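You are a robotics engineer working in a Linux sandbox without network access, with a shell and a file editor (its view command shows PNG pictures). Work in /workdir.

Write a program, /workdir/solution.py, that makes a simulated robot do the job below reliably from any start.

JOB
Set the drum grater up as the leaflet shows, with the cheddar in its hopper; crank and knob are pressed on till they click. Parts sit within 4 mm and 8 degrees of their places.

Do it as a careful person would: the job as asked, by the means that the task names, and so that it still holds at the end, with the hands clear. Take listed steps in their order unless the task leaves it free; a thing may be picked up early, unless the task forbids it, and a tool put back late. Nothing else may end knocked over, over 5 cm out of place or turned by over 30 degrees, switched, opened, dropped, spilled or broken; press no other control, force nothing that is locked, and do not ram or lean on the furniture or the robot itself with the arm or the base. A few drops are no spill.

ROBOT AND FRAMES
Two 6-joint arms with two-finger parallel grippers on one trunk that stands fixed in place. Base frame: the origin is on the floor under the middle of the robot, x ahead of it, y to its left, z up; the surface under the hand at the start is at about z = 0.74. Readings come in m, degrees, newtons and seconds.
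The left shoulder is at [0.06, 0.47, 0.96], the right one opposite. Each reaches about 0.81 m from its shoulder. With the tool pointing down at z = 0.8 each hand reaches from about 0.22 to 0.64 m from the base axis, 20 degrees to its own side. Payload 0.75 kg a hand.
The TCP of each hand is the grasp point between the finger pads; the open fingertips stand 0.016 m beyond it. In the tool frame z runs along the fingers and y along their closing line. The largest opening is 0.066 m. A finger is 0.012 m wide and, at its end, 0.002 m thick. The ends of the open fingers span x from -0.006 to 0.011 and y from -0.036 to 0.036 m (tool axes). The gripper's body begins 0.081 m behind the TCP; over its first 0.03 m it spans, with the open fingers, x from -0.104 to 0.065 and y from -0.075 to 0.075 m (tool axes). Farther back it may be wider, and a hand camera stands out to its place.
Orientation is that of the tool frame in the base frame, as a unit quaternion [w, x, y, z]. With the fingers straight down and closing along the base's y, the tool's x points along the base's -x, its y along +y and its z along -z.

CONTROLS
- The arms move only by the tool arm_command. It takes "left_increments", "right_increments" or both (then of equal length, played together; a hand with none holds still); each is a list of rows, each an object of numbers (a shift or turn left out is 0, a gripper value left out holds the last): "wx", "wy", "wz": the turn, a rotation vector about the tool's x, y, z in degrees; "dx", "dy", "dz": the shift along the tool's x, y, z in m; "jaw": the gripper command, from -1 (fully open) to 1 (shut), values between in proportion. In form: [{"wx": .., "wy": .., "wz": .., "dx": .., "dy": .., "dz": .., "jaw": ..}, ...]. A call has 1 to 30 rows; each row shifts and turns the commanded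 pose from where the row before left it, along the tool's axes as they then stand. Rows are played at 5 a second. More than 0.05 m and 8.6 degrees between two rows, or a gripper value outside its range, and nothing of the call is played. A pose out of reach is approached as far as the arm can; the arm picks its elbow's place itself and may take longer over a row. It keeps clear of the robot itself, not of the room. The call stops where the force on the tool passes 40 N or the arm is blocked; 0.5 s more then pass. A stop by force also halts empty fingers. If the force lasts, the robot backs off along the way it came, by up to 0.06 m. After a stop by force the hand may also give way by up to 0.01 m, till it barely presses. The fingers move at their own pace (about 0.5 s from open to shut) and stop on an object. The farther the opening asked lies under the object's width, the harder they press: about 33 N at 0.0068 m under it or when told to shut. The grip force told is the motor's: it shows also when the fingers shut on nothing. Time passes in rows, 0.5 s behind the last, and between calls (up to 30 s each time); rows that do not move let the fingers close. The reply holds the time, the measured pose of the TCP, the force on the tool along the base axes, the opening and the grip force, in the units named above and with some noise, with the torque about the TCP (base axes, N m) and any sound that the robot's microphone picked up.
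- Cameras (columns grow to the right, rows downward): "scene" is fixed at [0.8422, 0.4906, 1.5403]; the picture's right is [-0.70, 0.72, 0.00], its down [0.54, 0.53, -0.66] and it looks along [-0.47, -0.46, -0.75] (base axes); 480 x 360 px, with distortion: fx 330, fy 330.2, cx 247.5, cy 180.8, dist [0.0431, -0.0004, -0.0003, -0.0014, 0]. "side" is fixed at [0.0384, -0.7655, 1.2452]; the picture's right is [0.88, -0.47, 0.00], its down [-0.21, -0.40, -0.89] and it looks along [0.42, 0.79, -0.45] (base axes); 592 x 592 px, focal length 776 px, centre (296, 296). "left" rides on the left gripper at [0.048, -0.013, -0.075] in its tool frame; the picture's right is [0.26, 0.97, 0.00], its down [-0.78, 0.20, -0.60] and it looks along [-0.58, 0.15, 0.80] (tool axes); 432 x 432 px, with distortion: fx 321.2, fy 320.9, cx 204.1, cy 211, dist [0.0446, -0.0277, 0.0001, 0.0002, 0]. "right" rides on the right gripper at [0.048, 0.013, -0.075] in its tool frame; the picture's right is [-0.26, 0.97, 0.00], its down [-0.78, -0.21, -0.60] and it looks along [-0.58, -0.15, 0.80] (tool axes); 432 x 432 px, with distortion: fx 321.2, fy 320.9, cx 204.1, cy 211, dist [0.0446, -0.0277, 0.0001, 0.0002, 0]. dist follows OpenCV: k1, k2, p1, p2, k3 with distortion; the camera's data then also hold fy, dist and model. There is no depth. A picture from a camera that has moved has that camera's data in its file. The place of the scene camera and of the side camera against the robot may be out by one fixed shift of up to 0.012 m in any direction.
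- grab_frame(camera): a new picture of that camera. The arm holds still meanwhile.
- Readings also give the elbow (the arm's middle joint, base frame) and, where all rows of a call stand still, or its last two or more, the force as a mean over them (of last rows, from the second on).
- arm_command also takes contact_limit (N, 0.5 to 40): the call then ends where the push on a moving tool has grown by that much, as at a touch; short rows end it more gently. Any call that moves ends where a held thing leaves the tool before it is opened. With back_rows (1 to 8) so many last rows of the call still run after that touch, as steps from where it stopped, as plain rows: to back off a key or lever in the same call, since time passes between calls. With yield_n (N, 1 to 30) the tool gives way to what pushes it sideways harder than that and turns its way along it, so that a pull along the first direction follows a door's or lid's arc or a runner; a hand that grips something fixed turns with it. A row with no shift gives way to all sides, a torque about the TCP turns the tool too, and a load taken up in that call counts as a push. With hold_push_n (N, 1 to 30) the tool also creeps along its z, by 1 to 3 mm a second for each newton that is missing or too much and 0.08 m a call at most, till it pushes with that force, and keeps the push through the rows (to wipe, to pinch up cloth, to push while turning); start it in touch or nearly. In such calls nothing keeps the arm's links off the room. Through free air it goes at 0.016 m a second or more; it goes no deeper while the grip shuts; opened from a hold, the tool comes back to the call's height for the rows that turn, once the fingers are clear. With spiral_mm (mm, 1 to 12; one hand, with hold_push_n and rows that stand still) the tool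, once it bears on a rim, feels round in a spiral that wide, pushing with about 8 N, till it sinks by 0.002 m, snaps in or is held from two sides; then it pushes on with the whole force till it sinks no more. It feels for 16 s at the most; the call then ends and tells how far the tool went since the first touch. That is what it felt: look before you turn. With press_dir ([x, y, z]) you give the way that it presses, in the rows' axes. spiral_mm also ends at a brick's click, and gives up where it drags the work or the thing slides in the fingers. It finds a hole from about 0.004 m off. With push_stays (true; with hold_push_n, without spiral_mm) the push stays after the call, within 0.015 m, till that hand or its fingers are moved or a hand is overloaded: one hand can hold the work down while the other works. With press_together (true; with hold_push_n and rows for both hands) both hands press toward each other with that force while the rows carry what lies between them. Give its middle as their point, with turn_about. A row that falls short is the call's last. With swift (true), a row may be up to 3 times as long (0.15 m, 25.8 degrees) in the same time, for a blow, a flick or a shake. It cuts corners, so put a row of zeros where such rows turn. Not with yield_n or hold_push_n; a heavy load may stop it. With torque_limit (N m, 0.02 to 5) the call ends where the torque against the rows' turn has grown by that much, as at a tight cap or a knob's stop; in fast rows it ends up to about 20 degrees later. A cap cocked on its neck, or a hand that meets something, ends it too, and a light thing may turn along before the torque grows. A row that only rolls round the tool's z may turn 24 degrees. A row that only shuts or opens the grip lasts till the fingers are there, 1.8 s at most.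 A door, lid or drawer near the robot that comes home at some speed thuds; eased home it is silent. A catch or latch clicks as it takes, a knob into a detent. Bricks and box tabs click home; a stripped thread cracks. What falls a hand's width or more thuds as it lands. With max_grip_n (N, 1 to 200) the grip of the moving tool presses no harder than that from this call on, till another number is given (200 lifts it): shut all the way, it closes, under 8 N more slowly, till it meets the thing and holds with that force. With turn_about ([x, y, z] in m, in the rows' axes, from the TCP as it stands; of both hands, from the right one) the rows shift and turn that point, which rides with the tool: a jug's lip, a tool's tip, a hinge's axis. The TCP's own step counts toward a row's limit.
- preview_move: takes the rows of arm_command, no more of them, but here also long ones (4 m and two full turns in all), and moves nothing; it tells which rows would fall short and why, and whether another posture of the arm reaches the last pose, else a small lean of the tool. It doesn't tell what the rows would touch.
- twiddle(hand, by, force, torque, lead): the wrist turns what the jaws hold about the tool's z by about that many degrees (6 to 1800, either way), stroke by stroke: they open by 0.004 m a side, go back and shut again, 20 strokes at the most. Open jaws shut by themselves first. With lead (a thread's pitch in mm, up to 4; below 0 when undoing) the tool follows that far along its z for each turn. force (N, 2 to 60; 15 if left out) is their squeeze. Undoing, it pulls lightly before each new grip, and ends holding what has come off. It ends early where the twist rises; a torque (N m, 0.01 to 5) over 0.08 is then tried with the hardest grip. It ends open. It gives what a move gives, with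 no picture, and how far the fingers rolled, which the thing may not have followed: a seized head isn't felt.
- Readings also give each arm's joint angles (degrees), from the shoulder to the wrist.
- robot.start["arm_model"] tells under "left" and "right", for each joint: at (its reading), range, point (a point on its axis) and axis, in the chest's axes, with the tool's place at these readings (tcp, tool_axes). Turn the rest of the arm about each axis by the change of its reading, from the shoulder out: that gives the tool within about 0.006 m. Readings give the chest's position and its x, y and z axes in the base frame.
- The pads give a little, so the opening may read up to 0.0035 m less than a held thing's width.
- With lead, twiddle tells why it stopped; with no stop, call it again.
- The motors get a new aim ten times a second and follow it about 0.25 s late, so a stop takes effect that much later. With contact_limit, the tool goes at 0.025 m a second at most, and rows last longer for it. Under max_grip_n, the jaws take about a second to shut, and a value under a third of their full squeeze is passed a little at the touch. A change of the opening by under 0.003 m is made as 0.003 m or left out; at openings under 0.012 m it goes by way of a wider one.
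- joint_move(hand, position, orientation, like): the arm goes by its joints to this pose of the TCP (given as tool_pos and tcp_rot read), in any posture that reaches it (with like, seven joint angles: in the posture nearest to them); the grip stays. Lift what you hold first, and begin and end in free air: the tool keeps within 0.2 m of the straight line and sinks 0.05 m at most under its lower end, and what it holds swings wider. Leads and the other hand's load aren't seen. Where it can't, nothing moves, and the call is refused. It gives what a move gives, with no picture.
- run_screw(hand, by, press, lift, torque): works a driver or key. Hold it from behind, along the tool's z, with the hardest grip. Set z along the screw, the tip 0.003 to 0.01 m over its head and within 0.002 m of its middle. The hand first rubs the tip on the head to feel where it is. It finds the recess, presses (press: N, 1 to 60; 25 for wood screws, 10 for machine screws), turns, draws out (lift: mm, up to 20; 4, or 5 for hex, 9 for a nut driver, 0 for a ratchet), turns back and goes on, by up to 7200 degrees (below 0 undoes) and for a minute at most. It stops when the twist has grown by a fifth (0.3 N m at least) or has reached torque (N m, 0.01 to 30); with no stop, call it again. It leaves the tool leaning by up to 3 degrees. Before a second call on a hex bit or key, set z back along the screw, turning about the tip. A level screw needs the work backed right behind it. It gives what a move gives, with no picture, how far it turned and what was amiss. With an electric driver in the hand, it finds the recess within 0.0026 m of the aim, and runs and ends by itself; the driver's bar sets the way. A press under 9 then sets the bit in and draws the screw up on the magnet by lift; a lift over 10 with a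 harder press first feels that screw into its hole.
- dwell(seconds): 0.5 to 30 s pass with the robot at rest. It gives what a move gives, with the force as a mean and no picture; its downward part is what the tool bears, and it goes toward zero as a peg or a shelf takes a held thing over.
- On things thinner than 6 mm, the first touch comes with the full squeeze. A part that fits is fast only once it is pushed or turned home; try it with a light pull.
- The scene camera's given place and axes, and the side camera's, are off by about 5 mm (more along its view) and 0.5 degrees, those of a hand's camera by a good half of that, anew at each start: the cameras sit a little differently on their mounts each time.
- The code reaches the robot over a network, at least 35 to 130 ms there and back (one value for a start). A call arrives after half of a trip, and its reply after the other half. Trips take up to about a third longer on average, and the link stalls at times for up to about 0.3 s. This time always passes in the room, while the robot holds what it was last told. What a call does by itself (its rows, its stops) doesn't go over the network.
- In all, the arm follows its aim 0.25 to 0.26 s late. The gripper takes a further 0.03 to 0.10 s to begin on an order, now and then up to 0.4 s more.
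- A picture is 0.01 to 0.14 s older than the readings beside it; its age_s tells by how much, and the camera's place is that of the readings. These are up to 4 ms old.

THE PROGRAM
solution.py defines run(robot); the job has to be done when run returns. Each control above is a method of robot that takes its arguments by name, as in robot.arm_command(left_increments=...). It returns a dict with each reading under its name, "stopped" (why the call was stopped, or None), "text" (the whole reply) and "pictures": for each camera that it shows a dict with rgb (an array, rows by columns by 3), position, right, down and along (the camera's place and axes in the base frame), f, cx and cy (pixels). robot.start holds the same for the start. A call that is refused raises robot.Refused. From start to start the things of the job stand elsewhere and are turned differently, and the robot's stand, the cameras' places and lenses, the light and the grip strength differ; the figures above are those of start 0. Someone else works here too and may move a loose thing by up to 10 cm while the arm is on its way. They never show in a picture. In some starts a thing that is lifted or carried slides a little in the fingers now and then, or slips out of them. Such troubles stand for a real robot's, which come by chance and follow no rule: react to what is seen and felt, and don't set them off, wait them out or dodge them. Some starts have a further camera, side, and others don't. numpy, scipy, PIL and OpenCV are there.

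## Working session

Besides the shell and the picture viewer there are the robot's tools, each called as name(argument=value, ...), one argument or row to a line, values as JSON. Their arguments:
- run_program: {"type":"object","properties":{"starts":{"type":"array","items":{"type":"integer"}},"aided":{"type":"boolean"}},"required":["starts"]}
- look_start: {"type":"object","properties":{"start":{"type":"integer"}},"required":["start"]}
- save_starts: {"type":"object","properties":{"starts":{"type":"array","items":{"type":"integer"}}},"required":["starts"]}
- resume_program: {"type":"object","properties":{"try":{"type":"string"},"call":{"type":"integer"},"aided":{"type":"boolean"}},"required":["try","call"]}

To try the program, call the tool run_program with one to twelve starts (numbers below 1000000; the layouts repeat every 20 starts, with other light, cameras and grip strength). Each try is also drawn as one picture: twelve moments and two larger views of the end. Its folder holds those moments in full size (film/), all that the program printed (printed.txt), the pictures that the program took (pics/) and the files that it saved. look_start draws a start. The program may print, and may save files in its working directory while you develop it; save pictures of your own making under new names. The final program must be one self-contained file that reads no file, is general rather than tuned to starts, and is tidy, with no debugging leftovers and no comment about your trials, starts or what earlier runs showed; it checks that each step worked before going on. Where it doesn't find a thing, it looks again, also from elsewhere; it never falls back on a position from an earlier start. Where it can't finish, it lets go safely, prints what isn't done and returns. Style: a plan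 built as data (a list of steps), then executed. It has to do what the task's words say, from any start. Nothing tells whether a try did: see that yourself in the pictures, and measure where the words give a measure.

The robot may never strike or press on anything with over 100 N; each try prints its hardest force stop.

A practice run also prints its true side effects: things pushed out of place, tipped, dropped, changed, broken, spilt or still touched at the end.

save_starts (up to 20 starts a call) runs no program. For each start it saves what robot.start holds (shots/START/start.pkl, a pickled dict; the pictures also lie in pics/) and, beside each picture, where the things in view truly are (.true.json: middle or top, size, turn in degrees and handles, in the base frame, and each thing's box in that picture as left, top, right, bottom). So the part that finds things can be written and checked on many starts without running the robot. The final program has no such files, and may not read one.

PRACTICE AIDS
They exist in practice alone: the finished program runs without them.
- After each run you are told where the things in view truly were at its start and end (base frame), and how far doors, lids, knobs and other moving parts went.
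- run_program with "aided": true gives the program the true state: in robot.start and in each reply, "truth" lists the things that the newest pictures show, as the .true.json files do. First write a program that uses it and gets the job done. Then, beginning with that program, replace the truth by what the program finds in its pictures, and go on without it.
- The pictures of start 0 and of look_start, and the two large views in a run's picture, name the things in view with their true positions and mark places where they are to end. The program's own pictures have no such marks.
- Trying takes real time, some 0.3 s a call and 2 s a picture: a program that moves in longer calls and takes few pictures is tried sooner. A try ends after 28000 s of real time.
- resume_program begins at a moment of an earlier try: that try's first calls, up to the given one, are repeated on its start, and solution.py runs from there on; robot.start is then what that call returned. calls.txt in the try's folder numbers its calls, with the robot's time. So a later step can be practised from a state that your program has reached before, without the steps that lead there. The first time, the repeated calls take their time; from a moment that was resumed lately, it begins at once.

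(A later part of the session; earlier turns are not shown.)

```bash
cd /workdir && cat src/d_belief.py src/e_vision.py
```

```text
# ---------------------------------------------------------------- what is known

Stance = namedtuple('Stance', 'q gap play')


class Belief:
    """A Kalman filter over a tree of poses.

    A thing hangs on the room (parent None), on a hand or on another thing. Each arm brings the
    errors of its stand, its joints and its camera mount, and some play that is new in every posture.
    """

    def __init__(self):
        self.names, self.parent, self.value, self.cov = [], {}, {}, np.zeros((0, 0))
        self.stances, self.table = {}, np.array([[0.14, -0.9], [0.95, 0.9]])
        for side in SIDES:
            self.add((side, 'stand'), shift(*SHOULDER[side]), spread(4, 0.3))
            self.add((side, 'joints'), np.zeros(6), np.radians([0.5, 0.6, 0.8, 2, 2, 2]))
            self.add((side, 'mount'), MOUNT[side], spread((1.6, 1.6, 3.8), 0.25))

    def __contains__(self, name):
        return name in self.value

    @property
    def things(self):
        return [name for name in self.names if name in SHAPES]

    def over_table(self, points, margin=0.0):
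        return np.all((points[..., :2] > self.table[0] + margin) & (points[..., :2] < self.table[1] - margin), -1)

    def span(self, name):
        first = 6 * self.names.index(name)
        return slice(first, first + 6)

    def add(self, name, value, sigma, parent=None):
        self.drop(name)
        self.names.append(name)
        self.parent[name], self.value[name] = parent, value
        self.cov = np.pad(self.cov, (0, 6))
        self.cov[-6:, -6:] = np.diag(sigma ** 2)

    def drop(self, name):
        if name in self:
            self.cov = np.delete(np.delete(self.cov, self.span(name), 0), self.span(name), 1)
            self.names.remove(name)
            del self.value[name], self.parent[name]

    def locate(self, name, stances=None):
        """The true pose of a thing, tool or camera, and how it twists with the filter's state."""
        stances = stances or self.stances
        if name is None:
            return np.eye(4), np.zeros((6, len(self.cov)))
        if name in SIDES:
            q, _, play = stances[name]
            q = q + self.value[name, 'joints']
            stand, A = self.locate((name, 'stand'), stances)
            stand = stand @ shift(*-SHOULDER[name])
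            T = stand @ forward(name, q) @ self.value.get(play, np.eye(4))
            A[:, self.span((name, 'joints'))] = adjoint(stand) @ jacobian(name, q, np.zeros(3))
            if play in self:
                A[:, self.span(play)] = adjoint(T)
            return T, A
        T, A = self.locate(name[0] if name[1] == 'mount' else self.parent[name], stances)
        T = T @ self.value[name]
        A[:, self.span(name)] = adjoint(T)
        return T, A

    def pose(self, name, stances=None):
        return self.locate(name, stances)[0]

    def tool_at(self, side, q):
        """Where the tool truly is at these joint readings."""
        return self.value[side, 'stand'] @ shift(*-SHOULDER[side]) @ forward(side, q + self.value[side, 'joints'])

    def joints_for(self, side, T):
        """The joint readings at which the tool truly is at T, or None."""
        q = inverse(side, shift(*SHOULDER[side]) @ inv(self.value[side, 'stand']) @ T)
        return q - self.value[side, 'joints'] if allowed(q) else None

    def carrier(self, name):
        """The hand that a thing rides with, or None."""
        while name is not None and name not in SIDES:
            name = self.parent[name]
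        return name

    def hang(self, name, parent):
        """Hangs a thing on another parent where it is, with all that is known of it."""
        (T, A), (U, B) = self.locate(name), self.locate(parent)
        change = np.eye(len(self.cov))
        change[self.span(name)] = adjoint(inv(T)) @ (A - B)
        self.cov = change @ self.cov @ change.T
        self.parent[name], self.value[name] = parent, inv(U) @ T

    def loosen(self, name, sigma, where=None):
        """The thing may have moved by sigma along and about the axes of a frame (its own middle by default)."""
        A = adjoint(shift(*SHAPES[name].middle) if where is None else inv(self.pose(name)) @ where)
        self.cov[self.span(name), self.span(name)] += A @ np.diag(sigma ** 2) @ A.T

    def tie(self, name, goal, where, sigma, against=None):
        """The thing is known to lie at the goal, to within sigma along and about the axes of a frame."""
        (T, A), (_, B) = self.locate(name), self.locate(against)
        rows = adjoint(inv(where)) @ (A - B) / sigma[:, None]
        miss = delta(inv(where) @ goal @ inv(T) @ where, np.eye(4)) / sigma
        self.sharpen(rows.T @ rows)
        self.correct(self.cov @ rows.T @ miss)

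    def doubt(self, name, against, where, stances=None):
        """The covariance of one pose against another, in the axes of a frame."""
        A = adjoint(inv(where)) @ (self.locate(name, stances)[1] - self.locate(against, stances)[1])
        return A @ self.cov @ A.T

    def sharpen(self, information):
        cov = np.linalg.solve(np.eye(len(self.cov)) + self.cov @ information, self.cov)
        self.cov = (cov + cov.T) / 2

    def correct(self, step):
        for name, d in zip(self.names, step.reshape(-1, 6)):
            value = self.value[name]
            self.value[name] = value + d if value.ndim == 1 else value @ nudged(np.eye(4), d)

    def copy(self):
        twin = Belief()
        twin.names, twin.parent, twin.value = list(self.names), dict(self.parent), dict(self.value)
        twin.cov, twin.stances, twin.table = self.cov.copy(), dict(self.stances), self.table
        return twin


# ---------------------------------------------------------------- pictures

# Typical colours of each paint, under a light in which the table shows as its first entry.
PALETTE = {
    TABLE: [(160, 140, 102), (138, 118, 83), (110, 88, 55)],
    WOOD: [(150, 107, 60), (175, 130, 77), (137, 99, 58), (135, 92, 48), (108, 76, 41), (75, 49, 21)],
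    RED: [(133, 75, 58), (126, 54, 38), (121, 43, 28), (118, 37, 22), (107, 28, 13), (80, 22, 9), (57, 9, 3)],
    CREAM: [(178, 151, 101), (144, 117, 72), (102, 83, 50), (100, 76, 39), (91, 64, 27), (49, 35, 15)],
    ORANGE: [(198, 128, 42), (193, 128, 51), (160, 100, 30), (130, 77, 18), (104, 56, 7), (94, 53, 12)],
    BLUE: [(104, 103, 92), (78, 86, 84), (55, 70, 74), (36, 49, 54), (23, 31, 32), (55, 52, 42)],
    BLACK: [(74, 67, 54), (50, 43, 33), (36, 29, 20), (32, 21, 10), (22, 17, 10), (7, 5, 2)],
    STEEL: [(217, 207, 183), (131, 115, 85), (90, 69, 41), (77, 67, 49), (55, 46, 31), (30, 23, 13)],
    GLASS: [(132, 126, 102), (120, 111, 85), (102, 98, 77), (110, 96, 68), (112, 91, 59), (114, 89, 53)],
    PAPER: [(180, 156, 115), (150, 128, 92), (126, 105, 73)],
}
TONE = np.array([[0, 5, 0], [22, -22, 0], [0, -18, 18]], np.float32)
CONTRAST = np.array([[1 / 3, 1 / 3, 1 / 3], [1.2, -1.2, 0], [0.5, 0.5, -1]], np.float32) * np.float32([1, 1.09, 1.33])
BINS, COARSE = 12, 3
MODEL_ERROR = np.diag(spread(0.2, 0.15) ** 2)


def tone(rgb):
    return np.log(np.asarray(rgb, np.float32) + 12) @ TONE.T


def unlikeness(tones, colours):
    """The squared distance from each tone to each of some colours."""
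    colours = tone(colours)
    return (tones ** 2).sum(-1)[..., None] - 2 * tones @ colours.T + (colours ** 2).sum(1)


class View:
    """A hand camera's picture, with the postures of both arms at its time."""

    def __init__(self, side, picture, stances):
        self.side, self.camera, self.stances = side, (side, 'mount'), dict(stances)
        self.rgb = np.asarray(picture['rgb'])
        self.size = np.array(self.rgb.shape[1::-1])
        self.focal = np.array([picture['f'], picture.get('fy', picture['f'])])
        self.centre = np.array([picture['cx'], picture['cy']])
        self.lens = [float(k) for k in picture.get('dist', np.zeros(5))]
        self._ridges = {}

    def pixels(self, x, y, z):
        k1, k2, p1, p2, k3 = self.lens
        z = np.maximum(z, 0.01)
        x, y = x / z, y / z
        r = np.minimum(x * x + y * y, 1.5)
        scale = 1 + r * (k1 + r * (k2 + r * k3)) + 2 * (p1 * y + p2 * x)
        (fx, fy), (cx, cy) = self.focal.tolist(), self.centre.tolist()
        return fx * (x * scale + p2 * r) + cx, fy * (y * scale + p1 * r) + cy

    def project(self, points):
        return np.column_stack(self.pixels(*points.T))

    def shows(self, uv, border=3):
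        return np.all((uv > border) & (uv < self.size - 1 - border), axis=-1)

    def rays(self, uv):
        flat = cv2.undistortPoints(((uv - self.centre) / self.focal)[:, None], np.eye(3), np.array(self.lens))
        return unit(np.column_stack([flat[:, 0], np.ones(len(uv))]))

    @cached_property
    def grid(self):
        """The rays through a coarse grid of pixels."""
        u, v = np.meshgrid(*(np.arange(n // COARSE) * COARSE + (COARSE - 1) / 2 for n in self.size))
        return self.rays(np.column_stack([u.ravel(), v.ravel()]))

    @cached_property
    def slopes(self):
        """The colour gradients along the rows and the columns, in units of a faint edge."""
        image = cv2.GaussianBlur(self.rgb.astype(np.float32), (0, 0), 0.7) @ CONTRAST.T
        du, dv = cv2.Scharr(image, -1, 1, 0) / 32, cv2.Scharr(image, -1, 0, 1) / 32
        grain = np.median(np.linalg.norm(du[::4, ::4], axis=2))
        faint = np.hypot(0.010 * (cv2.GaussianBlur(image[..., 0], (0, 0), 5) + 25), np.float32(grain))[..., None]
        return du / faint, dv / faint

    def ridges(self, width):
        """For each direction, how much nearer each pixel is to an edge than its surroundings are."""
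        if not self._ridges:
            du, dv = self.slopes
            y, x = np.mgrid[-4:5, -4:5]
            ways = [(float(np.cos(a)), float(np.sin(a))) for a in np.arange(BINS) * np.pi / BINS]
            strengths = []
            for c, s in ways:
                kernel = np.exp(-(x * c + y * s) ** 2 / 0.6 - (y * c - x * s) ** 2 / 12)
                kernel[kernel < 0.1] = 0
                across = cv2.filter2D(cv2.addWeighted(du, c, dv, s, 0), -1, kernel / kernel.sum())
                strengths.append(cv2.transform(across * across, np.ones((1, 3))))
            strongest, thin = np.max(strengths, 0), []
            for (c, s), m in zip(ways, strengths):
                beside = [cv2.warpAffine(m, np.float32([[1, 0, d * c], [0, 1, d * s]]), m.shape[::-1]) for d in (1, -1)]
                thin.append(((m >= np.maximum(*beside)) & (m > 0.7 * strongest)) * (120 * m / (m + 1)))
            self._ridges[0] = np.array(thin).astype(np.uint8)
        if width not in self._ridges:
            maps = []
            for grown in self._ridges[0]:
                near = grown
                for d in range(1, 2 * width + 1):
                    grown = cv2.dilate(grown, cv2.getStructuringElement(d % 2, (3, 3)))
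                    near = np.maximum(near, cv2.convertScaleAbs(grown, alpha=np.exp(-d * d / 2 / width ** 2)))
                maps.append(near.astype(np.int8) - (cv2.blur(near, (16 * width + 9,) * 2) // 2).astype(np.int8))
            self._ridges[width] = np.array(maps)
        return self._ridges[width]

    def on_plane(self, camera, z, rays=None):
        """Where rays meet a level plane; those that do not meet it end far away."""
        rays = (self.grid if rays is None else rays) @ camera[:3, :3].T
        return camera[:3, 3] + rays * ((z - camera[2, 3]) / np.minimum(rays[:, 2:], -1e-3))

    def balance(self, camera, gain=None):
        """Takes the light's colour out, starting from a known gain if any, and rates each pixel for each paint."""
        small = cv2.resize(self.rgb.astype(np.float32), tuple(self.size // COARSE), interpolation=cv2.INTER_AREA)
        small = small.reshape(-1, 3) + 1
        x, y, _ = self.on_plane(camera, TABLE_TOP).T
        sample = small[(x > 0.26) & (x < 0.6) & (np.abs(y) < 0.55) & (small[:, 1] > 55)][::5]
        usual = np.float32([PALETTE[TABLE][0], PALETTE[WOOD][0]])
        if gain is None:
            blueness = sample[:, 2] / sample[:, 0]
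            low, high = np.percentile(np.r_[blueness, 1], (70, 90))
            gain = usual[0] / np.median(np.vstack([sample[(blueness > low) & (blueness < high)], usual[:1]]), 0)
        self.gain = np.float32(gain)
        for _ in range(4):
            misfit = unlikeness(tone(sample * self.gain), usual)
            weight = 1 / (1 + misfit.min(1) / 5) ** 2
            error = np.log(usual[misfit.argmin(1)] / (sample * gain))
            self.gain = np.float32(gain * np.exp(weight @ error / (weight.sum() + 100)))
        tones = tone(small * self.gain)
        self.misfit = np.array([np.minimum(unlikeness(tones, PALETTE[paint]).min(1), 40) for paint in sorted(PALETTE)])

    def solids(self, belief, without=()):
        """The things and fingers that may block the view, each with its pose in the camera's frame."""
        to_camera = inv(belief.pose(self.camera, self.stances))
        solids = {name: (SHAPES[name], to_camera @ belief.pose(name, self.stances))
                  for name in belief.things if name not in without}
        for side, stance in self.stances.items():
            for k, T in enumerate(fingers(to_camera @ belief.pose(side, self.stances), stance.gap)):
                solids[side, k] = FINGER_HULL, T
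        return solids

    def render(self, belief, without=()):
        """The depth and paint of what is known to show in each coarse pixel."""
        camera = belief.pose(self.camera, self.stances)
        ground = self.on_plane(camera, TABLE_TOP)
        depth = np.linalg.norm(ground - camera[:3, 3], axis=1)
        paint = np.where(belief.over_table(ground), TABLE, -1)
        for shape, T in self.solids(belief, without).values():
            distance, colour = shape.cast(inv(T)[:3, 3], self.grid @ T[:3, :3])
            nearer = (distance < depth) & (colour != GLASS) & (colour >= 0)
            depth[nearer], paint[nearer] = distance[nearer], colour[nearer]
        return (depth * self.grid[:, 2]).astype(np.float32), paint


class Trace:
    """A solid's visible edges in one view, each with the edges of the picture that it may be."""

    def __init__(self, view, shape, T, blockers, width, index=None):
        index = shape.edges_from(inv(T)[:3, 3]) if index is None else index
        points = apply(T, shape.edge[index])
        uv = view.project(points)
        run = view.project(points + shape.along[index] @ T[:3, :3].T * shape.spacing) - uv
        length = np.linalg.norm(run, axis=1)
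        keep = view.shows(uv) & (length > 0.3) & (points[:, 2] > 0.02)
        lifted = apply(T, shape.edge[index] + 0.3 * MM * shape.outward[index])
        for blocker, U in blockers:
            if blocker.paints[0] != GLASS and keep.any():
                keep[keep] = ~blocker.hides(inv(U)[:3, 3], apply(inv(U), lifted[keep]))
        self.width, self.weight, self.uv = width, np.minimum(length[keep], 10) / 15, uv[keep]
        self.pivot, self.own, self.match = apply(T, shape.middle), np.zeros(6), 0.0
        self.index = index[keep]  #DEV
        self.size = self.weight.sum() if keep.sum() > 4 else 0
        if self.size:
            points, normal = points[keep], unit(run[keep]) @ [[0, 1], [-1, 0]]
            pull = view.focal[0] / points[:, 2:] * np.c_[normal, -(normal * points[:, :2]).sum(1) / points[:, 2]]
            self.rows = np.hstack([pull, np.cross(points - self.pivot, pull)])
            self._find_edges(view, normal, shape.line[index][keep])

    def _find_edges(self, view, normal, line):
        reach = int(2.5 * self.width + 3)
        steps = np.arange(-reach, reach + 1)
        at = (self.uv[:, None] + normal[:, None] * steps[:, None]).astype(np.float32)
        du, dv = (cv2.remap(slope, at, None, cv2.INTER_CUBIC) for slope in view.slopes)
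        slope = du * normal[:, None, :1] + dv * normal[:, None, 1:]
        # Neighbours on one line are averaged, which quiets the grain.
        link = 0.7 * ((line[1:] == line[:-1]) & (np.linalg.norm(np.diff(self.uv, axis=0), axis=1) < 20))[:, None, None]
        total, count = slope.copy(), np.ones((len(slope), 1, 1))
        for here, there in ((np.s_[1:], np.s_[:-1]), (np.s_[:-1], np.s_[1:])):
            total[here] += link * slope[there]
            count[here] += link
        size = np.linalg.norm(total / count, axis=2)
        before, peak, after = size[:, :-2], size[:, 1:-1], size[:, 2:]
        place = steps[1:-1] + np.clip(0.5 * (after - before) / np.maximum(2 * peak - before - after, 1e-6), -1, 1)
        strength = ((peak > before) & (peak >= after)) * peak ** 2 / (peak ** 2 + 1.5)
        best = np.argsort(-strength, 1)[:, :4]
        self.place, self.strength = np.take_along_axis(place, best, 1), np.take_along_axis(strength, best, 1)

    def equations(self, twist):
        """The normal equations for the solid's twist, the edges being assigned as they lie after this one."""
        miss = self.place - (self.rows @ (twist + self.own))[:, None]
        fit = self.strength * np.exp(-miss ** 2 / 2 / self.width ** 2)
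        weight = self.weight / (fit.sum(1) + 0.1) / self.width ** 2
        H = self.rows.T @ (self.rows * (weight * fit.sum(1))[:, None])
        b = self.rows.T @ (weight * (fit * self.place).sum(1))
        soften = np.linalg.inv(np.eye(6) + H @ MODEL_ERROR)
        self.own, self.match = MODEL_ERROR @ soften @ (b - H @ twist), fit.max(1) @ self.weight / self.size
        return soften @ H, soften @ b


def traces_in(belief, view, names, width):
    """The traces of some things in a view; a hand's name stands for the outlines of its fingers."""
    solids, (camera, B) = view.solids(belief), belief.locate(view.camera, view.stances)
    for key, (shape, T) in solids.items():
        name, index = key if key in SHAPES else key[0], None
        if name not in names or name == OTHER[view.side]:
            continue
        if name in SIDES:
            shape, eye = FINGER, inv(T)[:3, 3]
            behind = 2 * (shape.edge + 0.1 * MM * shape.outward) - eye
            index = np.flatnonzero(~shape.hides(eye, behind) & (shape.edge[:, 2] > -19.9 * MM))
        trace = Trace(view, shape, T, [solid for other, solid in solids.items() if other != key], width, index)
        if trace.size:
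            trace.name, trace.view = name, view
            trace.strength **= 20 if name in SIDES else 1
            trace.chain = adjoint(inv(camera @ shift(*trace.pivot))) @ (belief.locate(name, view.stances)[1] - B)
            yield trace


def refine(belief, views, names, widths=(2.5, 1.5, 1), learn=True):
    """Fits the edges of some things to the views; returns how well each matches and how much of it shows."""
    total = np.zeros(len(belief.cov))
    for width in widths:
        traces = [trace for view in views for trace in traces_in(belief, view, names, width)]
        step = np.zeros(len(total))
        for _ in range(6):
            information, pull = np.zeros_like(belief.cov), np.zeros(len(total))
            for trace in traces:
                H, b = trace.equations(trace.chain @ step)
                information += trace.chain.T @ (H @ trace.chain)
                pull += trace.chain.T @ b
            step = np.linalg.solve(np.eye(len(total)) + belief.cov @ information,
                                   belief.cov @ (pull + information @ total)) - total
        belief.correct(step)
        total += step
    if learn:
        belief.sharpen(information)
    sizes = {name: sum(t.size for t in traces if t.name == name) for name in names}
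    return {name: (sum(t.match * t.size for t in traces if t.name == name) / max(size, 1e-9), size)
            for name, size in sizes.items()}
```

```bash
cd /workdir && cat src/f_find.py src/g_rig.py
```

```text
# ---------------------------------------------------------------- finding things

RANDOM = np.random.default_rng(0)
TABLE_GRID = np.mgrid[0.14:0.76:0.006, -0.8:0.86:0.006].transpose(1, 2, 0)
TABLE_AREA = TABLE_GRID.reshape(-1, 2)
SLABS = {'base': (RED, 0.090, 0.056, 0.025), 'left board': (WOOD, 0.135, 0.115, 0.012),
         'right board': (WOOD, 0.135, 0.115, 0.012)}


def beyond_slab(name, T, points):
    """How far each point lies outside the outline of a board or the base, seen from above."""
    _, a, b, radius = SLABS[name]
    d = np.abs((points[..., :2] - T[:2, 3]) @ T[:2, :2]) - (a - radius, b - radius)
    return np.linalg.norm(np.maximum(d, 0), axis=-1) + np.minimum(d.max(-1), 0) - radius


def floor_under(belief, points):
    floor = np.full(points.shape[:-1], TABLE_TOP)
    for name in SLABS:
        if name in belief:
            floor[beyond_slab(name, belief.pose(name), points) < 0] = BOARD_TOP
    return floor


def on_table(x, y, yaw):
    return pose(hinge(2, yaw), (x, y, TABLE_TOP))


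def find_slabs(belief, views):
    """Finds the boards and the base by their colours, and from their outlines the wrists' main errors."""
    votes, seen, rims = np.zeros((len(PALETTE), len(TABLE_AREA))), np.full(len(TABLE_AREA), 1.0), []
    for view in views:
        camera = belief.pose(view.camera, view.stances)
        kinds = np.array([TABLE, WOOD, RED, BLUE, BLACK])
        depth, paint = view.render(belief, SHAPES)
        likeliest = np.where(view.misfit[kinds].min(0) < 12, kinds[view.misfit[kinds].argmin(0)], BLACK)
        paint = np.where((paint == TABLE) & (depth < 0.8), likeliest, -1).reshape(view.size[::-1] // COARSE)
        uv = view.project(apply(inv(camera), np.c_[TABLE_AREA, np.full(len(seen), BOARD_TOP)]))
        index = np.flatnonzero(view.shows(uv))
        found = paint[tuple((uv[index] / COARSE).astype(int).T[::-1])]
        votes[found[found >= 0], index[found >= 0]] += 1
        seen[index[found >= 0]] += 1
        table = cv2.dilate(cv2.erode(np.uint8(paint == TABLE), np.ones((3, 3))), np.ones((7, 7)))
        for colour in (WOOD, RED):
            area = cv2.morphologyEx(np.uint8(paint == colour), cv2.MORPH_OPEN, np.ones((4, 4)))
            rims.append((view, colour, view.grid[((area > cv2.erode(area, np.ones((3, 3)))) & (table > 0)).ravel()]))
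    guesses = []
    for name, (colour, *_) in SLABS.items():
        way = {'left board': 1, 'right board': -1}.get(name, 0)
        share = (votes[colour] / seen * (way * (TABLE_AREA[:, 1] - 0.05) >= 0)).reshape(TABLE_GRID.shape[:2])
        patch, yaws = TABLE_GRID[:61, :61] - TABLE_GRID[30, 30], np.radians(np.arange(-180, 0, 6))
        stamps = [beyond_slab(name, on_table(0, 0, yaw), patch) < 0 for yaw in yaws]
        cover = np.array([cv2.filter2D(share, -1, stamp / stamp.sum(), borderType=0).ravel() for stamp in stamps])
        if cover.max() < 0.2:
            raise Trouble(f'the {name} is not in sight')
        yaw, cell = np.unravel_index(cover.argmax(), cover.shape)
        guesses += [*TABLE_AREA[cell], yaws[yaw]]

    def misses(x, scale):
        for side, offsets in zip(SIDES, x[9:].reshape(2, 3)):
            belief.value[side, 'joints'] = np.r_[0, 0, 0, offsets]
        out = [x[9:] / (2 * DEG)]
        for view, colour, rays in rims:
            points = view.on_plane(belief.pose(view.camera, view.stances), TABLE_TOP + 6 * MM, rays)
            gaps = np.array([beyond_slab(name, on_table(*place), points)
                             for name, place in zip(SLABS, x[:9].reshape(3, 3)) if SLABS[name][0] == colour])
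            gap = np.take_along_axis(gaps, np.abs(gaps).argmin(0)[None], 0)[0]
            out.append(gap / np.hypot(gap, scale))
        return np.concatenate(out)

    def fit(x):
        room = np.r_[[0.05, 0.05, 0.5] * 3, [0.15] * 6]
        bounds = (x - room, x + room)
        for scale in (0.02, 0.008):
            result = least_squares(misses, x, args=(scale,), bounds=bounds, x_scale=room, max_nfev=10)
            x = result.x
        return result

    best = fit(np.r_[guesses, np.zeros(6)])
    for k in (5, 8):
        best = min(best, fit(best.x + np.pi / 2 * np.eye(15)[k]), key=lambda result: result.cost)
    misses(best.x, 0.01)
    for name, place in zip(SLABS, best.x[:9].reshape(3, 3)):
        belief.add(name, on_table(*place), spread((15, 15, 0.1), (0.02, 0.02, 4)))
    refine(belief, views, SLABS, (8, 5, 3, 2), learn=False)
    choose(belief, views, 'base', [belief.pose('base') @ pose(rot(2, a)) for a in (0, 180)],
           spread((5, 5, 0.1), (0.02, 0.02, 2)))


def find_table(belief, views):
    """Narrows the table's outline to where its colour shows."""
    votes, points = np.zeros(len(TABLE_AREA)), np.c_[TABLE_AREA, np.full(len(TABLE_AREA), TABLE_TOP)]
    for view in views:
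        uv = view.project(apply(inv(belief.pose(view.camera, view.stances)), points))
        index = np.flatnonzero(view.shows(uv))
        cell = (uv[index] // COARSE).astype(int) @ (1, view.size[0] // COARSE)
        bright = view.rgb[uv[index, 1].astype(int), uv[index, 0].astype(int), 2] * view.gain[2] > 65
        votes[index] += (view.render(belief)[1][cell] == TABLE) * ((bright & (view.misfit[TABLE, cell] < 8)) - 0.5)
    votes = votes.reshape(TABLE_GRID.shape[:2])
    near = votes[:, 70:-70].sum(1).cumsum().argmin()
    across = votes[near:].sum(0).cumsum()
    belief.table = np.array([TABLE_GRID[near, across.argmin()] + 0.012, (0.9, TABLE_GRID[0, across.argmax(), 1] - 0.012)])


def choose(belief, views, name, poses, sigma, parent=None, bonuses=None):
    """Fits a thing from each of some poses and takes the one that matches best; returns that match."""
    trials = []
    for T in poses:
        trial = belief.copy()
        trial.cov *= 1e-4
        trial.add(name, inv(trial.pose(parent)) @ T, np.zeros(6), parent)
        trial.loosen(name, sigma, shift(*middle(name, T)))
        trials.append((refine(trial, views, [name], (2, 1))[name][0], trial.value[name]))
    match, value = trials[np.argmax(np.array([t[0] for t in trials]) + (0 if bonuses is None else bonuses))]
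    belief.add(name, value, np.zeros(6), parent)
    belief.loosen(name, sigma, shift(*middle(name, belief.pose(name))))
    say('choose', name, np.array([t[0] for t in trials]), bonuses)  #DEV
    return match


class Search:
    """Rates many poses of one thing at a time against some views, by edges and colours."""

    def __init__(self, belief, views, name):
        self.belief, self.name, self.shape, self.scenes = belief, name, SHAPES[name], []
        for view in views:
            depth, paint = view.render(belief, [name])
            behind = np.where(paint >= 0, view.misfit[paint, np.arange(len(paint))], 2)
            evidence = np.tanh((np.minimum(behind, 10) - view.misfit) / 4).astype(np.float32)
            paint, ring = paint.reshape(view.size[::-1] // COARSE), np.ones((3, 3))
            plain = sum(cv2.erode(np.uint8(paint == colour), ring) for colour in (TABLE, WOOD)).ravel()
            self.scenes.append((view, inv(belief.pose(view.camera, view.stances)), depth, evidence, plain))

    def rate(self, poses, width):
        """Each pose's mean score, from about -1 to 1, over what shows of it."""
        shape, total, shown = self.shape, np.zeros(len(poses)), np.full(len(poses), 0.25)
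        for view, to_camera, depth, evidence, plain in self.scenes:
            T = (to_camera @ poses).astype(np.float32)
            centre = T[:, :3, :3] @ shape.middle.astype(np.float32) + T[:, :3, 3]
            index = np.flatnonzero(view.shows(view.project(centre), -60) & (centre[:, 2] < 0.55 + shape.radius))
            R, t = T[index, :3, :3], T[index, :3, 3:]
            aspect = (np.einsum('nij,ni->nj', R, centre[index]) @ ASPECTS.T).argmin(1)
            edges, skins = shape.aspects

            def place(points):
                points = R @ points.astype(np.float32).transpose(0, 2, 1)[aspect] + t
                return (*view.pixels(*points.transpose(1, 0, 2)), points[:, 2])

            def look_up(u, v, z):
                i, j = (np.clip(w + 0.5, 0, n - 1).astype(int) for w, n in zip((u, v), view.size.tolist()))
                cell = j // COARSE * (view.size[0] // COARSE) + i // COARSE
                return i, j, cell, (np.abs(i - u) < 1) & (np.abs(j - v) < 1) & (z < depth[cell] + 4 * MM)

            u, v, z = place(shape.edge[edges])
            u2, v2, _ = place(shape.edge[edges] + MM * shape.along[edges])
            way = np.round(np.arctan2(u2 - u, v - v2) * (BINS / np.pi)).astype(int) % BINS
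            i, j, cell, seen = look_up(u, v, z)
            seen = seen * (0.4 + 0.6 * plain[cell])
            score, share = (seen * view.ridges(width)[way, j, i]).mean(1) / 120, seen.mean(1)
            _, _, cell, seen = look_up(*place(shape.skin[skins]))
            score += 0.4 * share * (seen * evidence[shape.skin_paint[skins][aspect], cell]).sum(1) / (seen.sum(1) + 2)
            weight = 0.4 / np.maximum(centre[index, 2], 0.12)
            total[index] += weight * score
            shown[index] += weight * share
        return total / shown

    def settled(self, R, xy):
        """Poses of the thing turned by R, its middle over xy, lowered till it touches what is under it."""
        hull = np.vstack([self.shape.corners[::1 + len(self.shape.corners) // 80],
                          self.shape.edge[::1 + len(self.shape.edge) // 60]]) - self.shape.middle
        points = hull @ R.transpose(0, 2, 1)
        points[..., :2] += xy[:, None]
        floor = floor_under(self.belief, points)
        return stacked(R, np.c_[xy, (floor - points[..., 2]).max(1)] - R @ self.shape.middle)

    def spots(self, area, count):
        """The places in an area where colours and unexplained edges speak most for the thing."""
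        total, shown = np.zeros(len(area)), np.full(len(area), 0.5)
        points = np.c_[area, floor_under(self.belief, area) + 0.5 * self.shape.radius]
        paints, counts = np.unique(self.shape.skin_paint, return_counts=True)
        for view, to_camera, depth, evidence, plain in self.scenes:
            columns, rows = view.size // COARSE
            busy = cv2.resize(view.ridges(3).max(0).astype(np.float32) / 120, (columns, rows)).ravel() * plain
            image = busy + 0.7 * counts / counts.sum() @ evidence[paints]
            image = cv2.GaussianBlur(np.maximum(image, 0).reshape(rows, columns), (0, 0), 3)
            local = apply(to_camera, points)
            uv = view.project(local)
            index = np.flatnonzero(view.shows(uv) & (local[:, 2] < 0.65))
            cell = (uv[index] // COARSE).astype(int) @ (1, columns)
            seen = local[index, 2] < depth[cell] + 0.01
            total[index] += seen * np.sqrt(image.ravel()[cell])
            shown[index] += seen
        promise = total / shown
        self.promise = promise.copy()  #DEV
        for _ in range(count):
            if promise.max() > 0.65 * np.max(total / shown):
                spot = area[promise.argmax()]
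                promise[np.linalg.norm(area - spot, axis=1) < 0.025] = 0
                yield spot

    def resting(self, spot):
        """The best pose, with its score, for each way in which the thing may rest or lean near a spot."""
        for rest, lean in product(RESTS[self.name], (0, 0.25)):
            def poses(x):
                R = Rotation.from_rotvec(x[:, 3:] @ np.eye(3)[:2]) * Rotation.from_rotvec(x[:, 2:3] * Z)
                return self.settled(R.as_matrix() @ rest, x[:, :2])

            x = RANDOM.normal(size=(1000, 5)) * (8 * MM, 8 * MM, 9, lean, lean) + (*spot, 0, 0, 0)
            stride = np.array([4 * MM, 4 * MM, 8 * MM / self.shape.radius, lean / 2, lean / 2])
            for keep, width in ((20, 3), (12, 3), (8, 3), (4, 3), (3, 1), (2, 1)):
                x = x[np.argsort(-self.rate(poses(x), width))[:keep]]
                x = np.vstack([x, np.repeat(x, 240 // keep, 0) + RANDOM.normal(size=(240, 5)) * stride])
                stride *= 0.7
            scores = self.rate(poses(x), 1)
            yield scores.max() - 0.1 * lean, poses(x)[scores.argmax()]

    def near(self, T, cov):
        """The best pose within a covariance (of twists at the thing's middle) round T, with its score."""
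        values, axes = np.linalg.eigh(cov)
        root, centre = axes * np.sqrt(np.maximum(values, 0)), middle(self.name, T)

        def poses(x):
            d = x @ root.T
            R = Rotation.from_rotvec(d[:, 3:]).as_matrix() @ T[:3, :3]
            return stacked(R, centre + d[:, :3] - R @ self.shape.middle)

        x, stride = RANDOM.normal(size=(2500, 6)) * RANDOM.uniform(0, 1.5, (2500, 1)), 0.4
        for keep, width in ((40, 3), (20, 3), (10, 3), (5, 1), (2, 1), (1, 1)):
            scores = self.rate(poses(x), width) - 0.004 * (x ** 2).sum(1)
            x = x[np.argsort(-scores)[:keep]]
            x = np.vstack([x, np.repeat(x, 600 // keep, 0) + RANDOM.normal(size=(600, 6)) * stride])
            stride *= 0.6
        return scores.max(), poses(x[:1])[0]


def find_leaflet(belief, views):
    """Finds the leaflet, which faces the robot from behind the work."""
    search = Search(belief, views, 'leaflet')
    x, y, yaw = np.mgrid[0.56:0.82:0.01, -0.3:0.4:0.015, -0.36:0.37:0.06].reshape(3, -1)
    poses = stacked(Rotation.from_rotvec(yaw[:, None] * Z).as_matrix(), np.c_[x, y, np.full(len(x), TABLE_TOP)])
    sigma = spread((8, 8, 0.1), (0.02, 0.02, 2))
    found = [search.near(T, np.diag(sigma ** 2)) for T in poses[np.argsort(-search.rate(poses, 3))[:8]]]
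    choose(belief, views, 'leaflet', [max(found, key=lambda pair: pair[0])[1]], sigma)


def find_part(belief, views, name, area=TABLE_AREA):
    """Looks for a loose thing in an area and enters its best pose; returns its score."""
    belief.drop(name)
    search = Search(belief, views, name)
    found = []
    for spot in search.spots(area[belief.over_table(area, 0.01)], 6):
        found = sorted([*found, *search.resting(spot)], key=lambda pair: -pair[0])
        say('spot', name, spot * 1000, found[0][0])  #DEV
        if found[0][0] > 0.62:
            break
    if not found:
        return 0
    found = sorted([*found, *search.resting(middle(name, found[0][1])[:2])], key=lambda pair: -pair[0])
    say('found', name, np.array([f[0] for f in found]))  #DEV
    poses = []
    for score, T in found[:5]:
        if score > found[0][0] - 0.1:
            flips = [] if name in ('bowl', 'cheddar') else [rot(2 if name == 'barrel' else 0, 180)]
            poses += [T] + [T @ about(SHAPES[name].middle, R) for R in flips]
    choose(belief, views, name, poses, spread(3, 4), bonuses=0.5 * search.rate(np.array(poses), 3))
    return search.rate(belief.pose(name)[None], 1)[0]


def ground(belief, name):
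    """Ties a thing to the level surface under it, if it is seen to rest flat on it."""
    T, shape = belief.pose(name), SHAPES[name]
    up = max((rest[2] @ twin[:3, :3] for rest in RESTS[name] for twin in twins(name, 1)), key=lambda v: v @ T[2, :3])
    centre = middle(name, T)
    level = about(centre, cv2.Rodrigues(np.cross(T[:3, :3] @ up, Z))[0]) @ T
    level[2, 3] += floor_under(belief, centre[None])[0] - apply(level, shape.corners)[:, 2].min()
    if abs(middle(name, level)[2] - centre[2]) < 2.5 * MM and apart(level, T)[1] < 4:
        exact = abs(up[2]) > 0.99 or name in ('cheddar', 'post', 'hopper')
        belief.tie(name, level, shift(*centre), spread((99, 99, 0.2), (0.2, 0.2, 99)) * (1 if exact else 3))


# ---------------------------------------------------------------- moving and looking

OPEN = 0.066


def lead(side, q, heading):
    """How far the command has to run ahead of joints that head one way, against weight and friction."""
    tool, axes, origins = linkage(side, q)
    weight = -np.cross(axes, origins[3] + 0.1 * tool[:3, 2] - origins)[:, 2]
    sag = weight * np.array([0, 0.9, 0, 6, 6, 0])
    friction = np.array([0.2, 0.3, 0.3, 0.2, 0.2, 0.25]) + np.abs(weight) * np.array([0, 1.8, 0.8, 0, 0, 0])
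    return np.radians(heading * friction - sag)


class Arm:
    """One arm's latest readings, and the joint angles that it was last told."""

    def __init__(self, side, reading):
        self.side = side
        self.read(reading)
        self.told, self.heading, self.gain = self.q, np.zeros(6), None

    def read(self, reading):
        """The joints read coarsely, so they are sharpened with the tool's pose."""
        q = np.radians(reading[self.side + '_joint angles'])[[0, 1, 3, 4, 5, 6]]
        tool = pose(Rotation.from_quat(np.roll(reading[self.side + '_tcp_rot'], -1)).as_matrix(),
                    reading[self.side + '_tool_pos'])
        sigma = spread(0.2, 0.08)
        J = jacobian(self.side, q, tool[:3, 3]) / sigma[:, None]
        miss = delta(tool, forward(self.side, q)) / sigma
        self.q = q + np.linalg.solve(J.T @ J + np.eye(6) / (0.04 * DEG) ** 2, J.T @ miss)
        self.gap, self.squeeze = reading[self.side + '_finger_gap'], reading[self.side + '_grasp_force']
        self.force = np.array(reading[self.side + '_wrist_force'])

    def orders(self, path):
        """The commands that make the joints follow a path, starting from the last command."""
        here, orders = self.q, []
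        rest = self.told - here - lead(self.side, here, self.heading)
        for q in path:
            self.heading = np.clip(self.heading + (q - here) / (0.1 * DEG), -1, 1)
            rest, here = rest * np.exp(-np.abs(q - here) / (8 * DEG)), q
            orders.append(q + lead(self.side, q, self.heading) + rest)
        return orders

    def rows(self, orders):
        rows = []
        for q in orders:
            q = np.clip(q, LIMITS[:, 0] - 3 * DEG, LIMITS[:, 1] + 3 * DEG)
            step = delta(inv(forward(self.side, self.told)) @ forward(self.side, q), np.eye(4))
            rows.append(dict(zip(('dx', 'dy', 'dz', 'wx', 'wy', 'wz'), (step / spread(1000, 1)).tolist())))
            self.told = q
        return rows


def paced(side, waypoints, speed):
    """One posture for each row along straight lines in the joints, easing in and out."""
    fine = np.vstack([np.linspace(a, b, 12) for a, b in zip(waypoints, waypoints[1:])])
    tools = [forward(side, q) for q in fine]
    steps = [max(*(np.array(apart(A, B)) / (speed / 5, 40 * speed)), np.abs(a - b).max() / (50 * speed * DEG))
             for A, B, a, b in zip(tools, tools[1:], fine, fine[1:])]
    along = np.r_[0, np.cumsum(steps)]
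    count = int(np.ceil(along[-1])) + (2 if along[-1] > 1 else 0)
    pace = np.minimum(1, 0.4 * np.minimum(np.arange(count) + 1, count - np.arange(count)))
    return [np.array([np.interp(s, along, column) for column in fine.T]) for s in pace.cumsum() / pace.sum() * along[-1]]


class Rig:
    """The robot, with what is believed of it and of the things before it."""

    def __init__(self, robot):
        self.robot, self.belief, self.plays, self.heard = robot, Belief(), 0, ''
        self.arms = {side: Arm(side, robot.start) for side in SIDES}
        self.anchors = {side: np.full(6, 9.0) for side in SIDES}
        self.note_stances()

    def note_stances(self):
        for side, arm in self.arms.items():
            play = self.belief.stances[side].play if side in self.belief.stances else None
            if np.abs(arm.q - self.anchors[side]).max() > 3 * DEG:
                self.plays, self.anchors[side] = self.plays + 1, arm.q
                play = ('play', self.plays)
                self.belief.add(play, np.eye(4), spread(0.4, 0.12))
            self.belief.stances[side] = Stance(arm.q, arm.gap, play)
        for name in list(self.belief.names):
            if name[0] == 'play' and name[1] < self.plays - 14 and all(s.play != name for s in self.belief.stances.values()):
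                self.belief.drop(name)

    def send(self, orders, gaps=None, rest=1, **options):
        """Plays each arm's commands and some rows of rest; raises Trouble where the robot stops."""
        count = max(len(qs) for qs in orders.values()) + rest
        rows = {side: (self.arms[side].rows(qs) + [dict(dx=0.0) for _ in range(count)])[:count]
                for side, qs in orders.items()}
        for side, gap in (gaps or {}).items():
            rows[side][0]['jaw'] = float(np.clip(1 - 2 * gap / OPEN, -1, 1))
        for first in range(0, count, 30):
            reply = self.robot.arm_command(**{side + '_increments': part[first:first + 30] for side, part in rows.items()},
                                           **options)
            self.heard += reply['text']
            for arm in self.arms.values():
                arm.read(reply)
            self.note_stances()
            dev_sent(self, orders, first + 30 >= count, reply, options)  #DEV
            if reply['stopped']:
                for side in orders:
                    self.arms[side].told, self.arms[side].heading = self.arms[side].q, np.zeros(6)
                raise Trouble(f'the arm stopped: {reply["stopped"]}')

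    def follow(self, side, waypoints, speed=0.15, gap=None, rest=1):
        arm = self.arms[side]
        self.send({side: arm.orders(paced(side, [arm.q, *waypoints], speed))}, None if gap is None else {side: gap}, rest)

    def slide(self, side, goal, speed=0.06, gap=None, rest=1):
        """Moves the tool along a straight line."""
        here = self.belief.pose(side)
        play = inv(here) @ self.belief.tool_at(side, self.arms[side].q)
        path = [self.belief.joints_for(side, nudged(here, delta(goal, here) * share) @ play) for share in (0.25, 0.5, 0.75, 1)]
        if any(q is None for q in path):
            raise Trouble('the way is out of reach')
        self.follow(side, path, speed, gap, rest)

    def steer(self, side, goal, point, sigma, tries=6):
        """Corrects the tool till a point of it lies as at the goal, to within sigma; tells whether it does."""
        arm = self.arms[side]
        for attempt in range(tries + 1):
            here, there = self.belief.pose(side) @ point, goal @ point
            weigh = adjoint(pose(there[:3, :3].T)) / sigma[:, None]
            miss = weigh @ delta(there, here)
            say('   steer', miss * sigma / spread(1, 1))  #DEV
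            if np.abs(miss).max() < 1 or attempt == tries:
                return np.abs(miss).max() < 1
            J = weigh @ jacobian(side, arm.q, here[:3, 3])

            def outcome(joints):
                """Every joint that moves adds its scatter, more so where it turns back."""
                step = np.zeros(6)
                step[joints] = np.linalg.lstsq(J[:, joints], miss, rcond=None)[0]
                scatter = joints * np.where(step * arm.heading > 0, 0.05, [0.1, 0.4, 0.2, 0.15, 0.1, 0.15]) * DEG
                return np.sum((miss - J @ step) ** 2) + np.sum((J * scatter) ** 2), step

            _, step = min((outcome(np.array(joints)) for joints in product((False, True), repeat=6) if any(joints)),
                          key=lambda pair: pair[0])
            self.send({side: arm.orders([arm.q + step])})

    def grip(self, side, gap, force=200):
        self.send({side: []}, {side: gap}, rest=2, max_grip_n=force)

    def look(self, side):
        picture, arm = self.robot.grab_frame(camera=side)['pictures'][side], self.arms[side]
        camera = frame(picture['position'], picture['along'], picture['down'])
        q = inverse(side, camera @ inv(MOUNT[side]))
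        dev_look(self, side, q)  #DEV
        view = View(side, picture, self.belief.stances)
        view.balance(camera, arm.gain)
        return view
```

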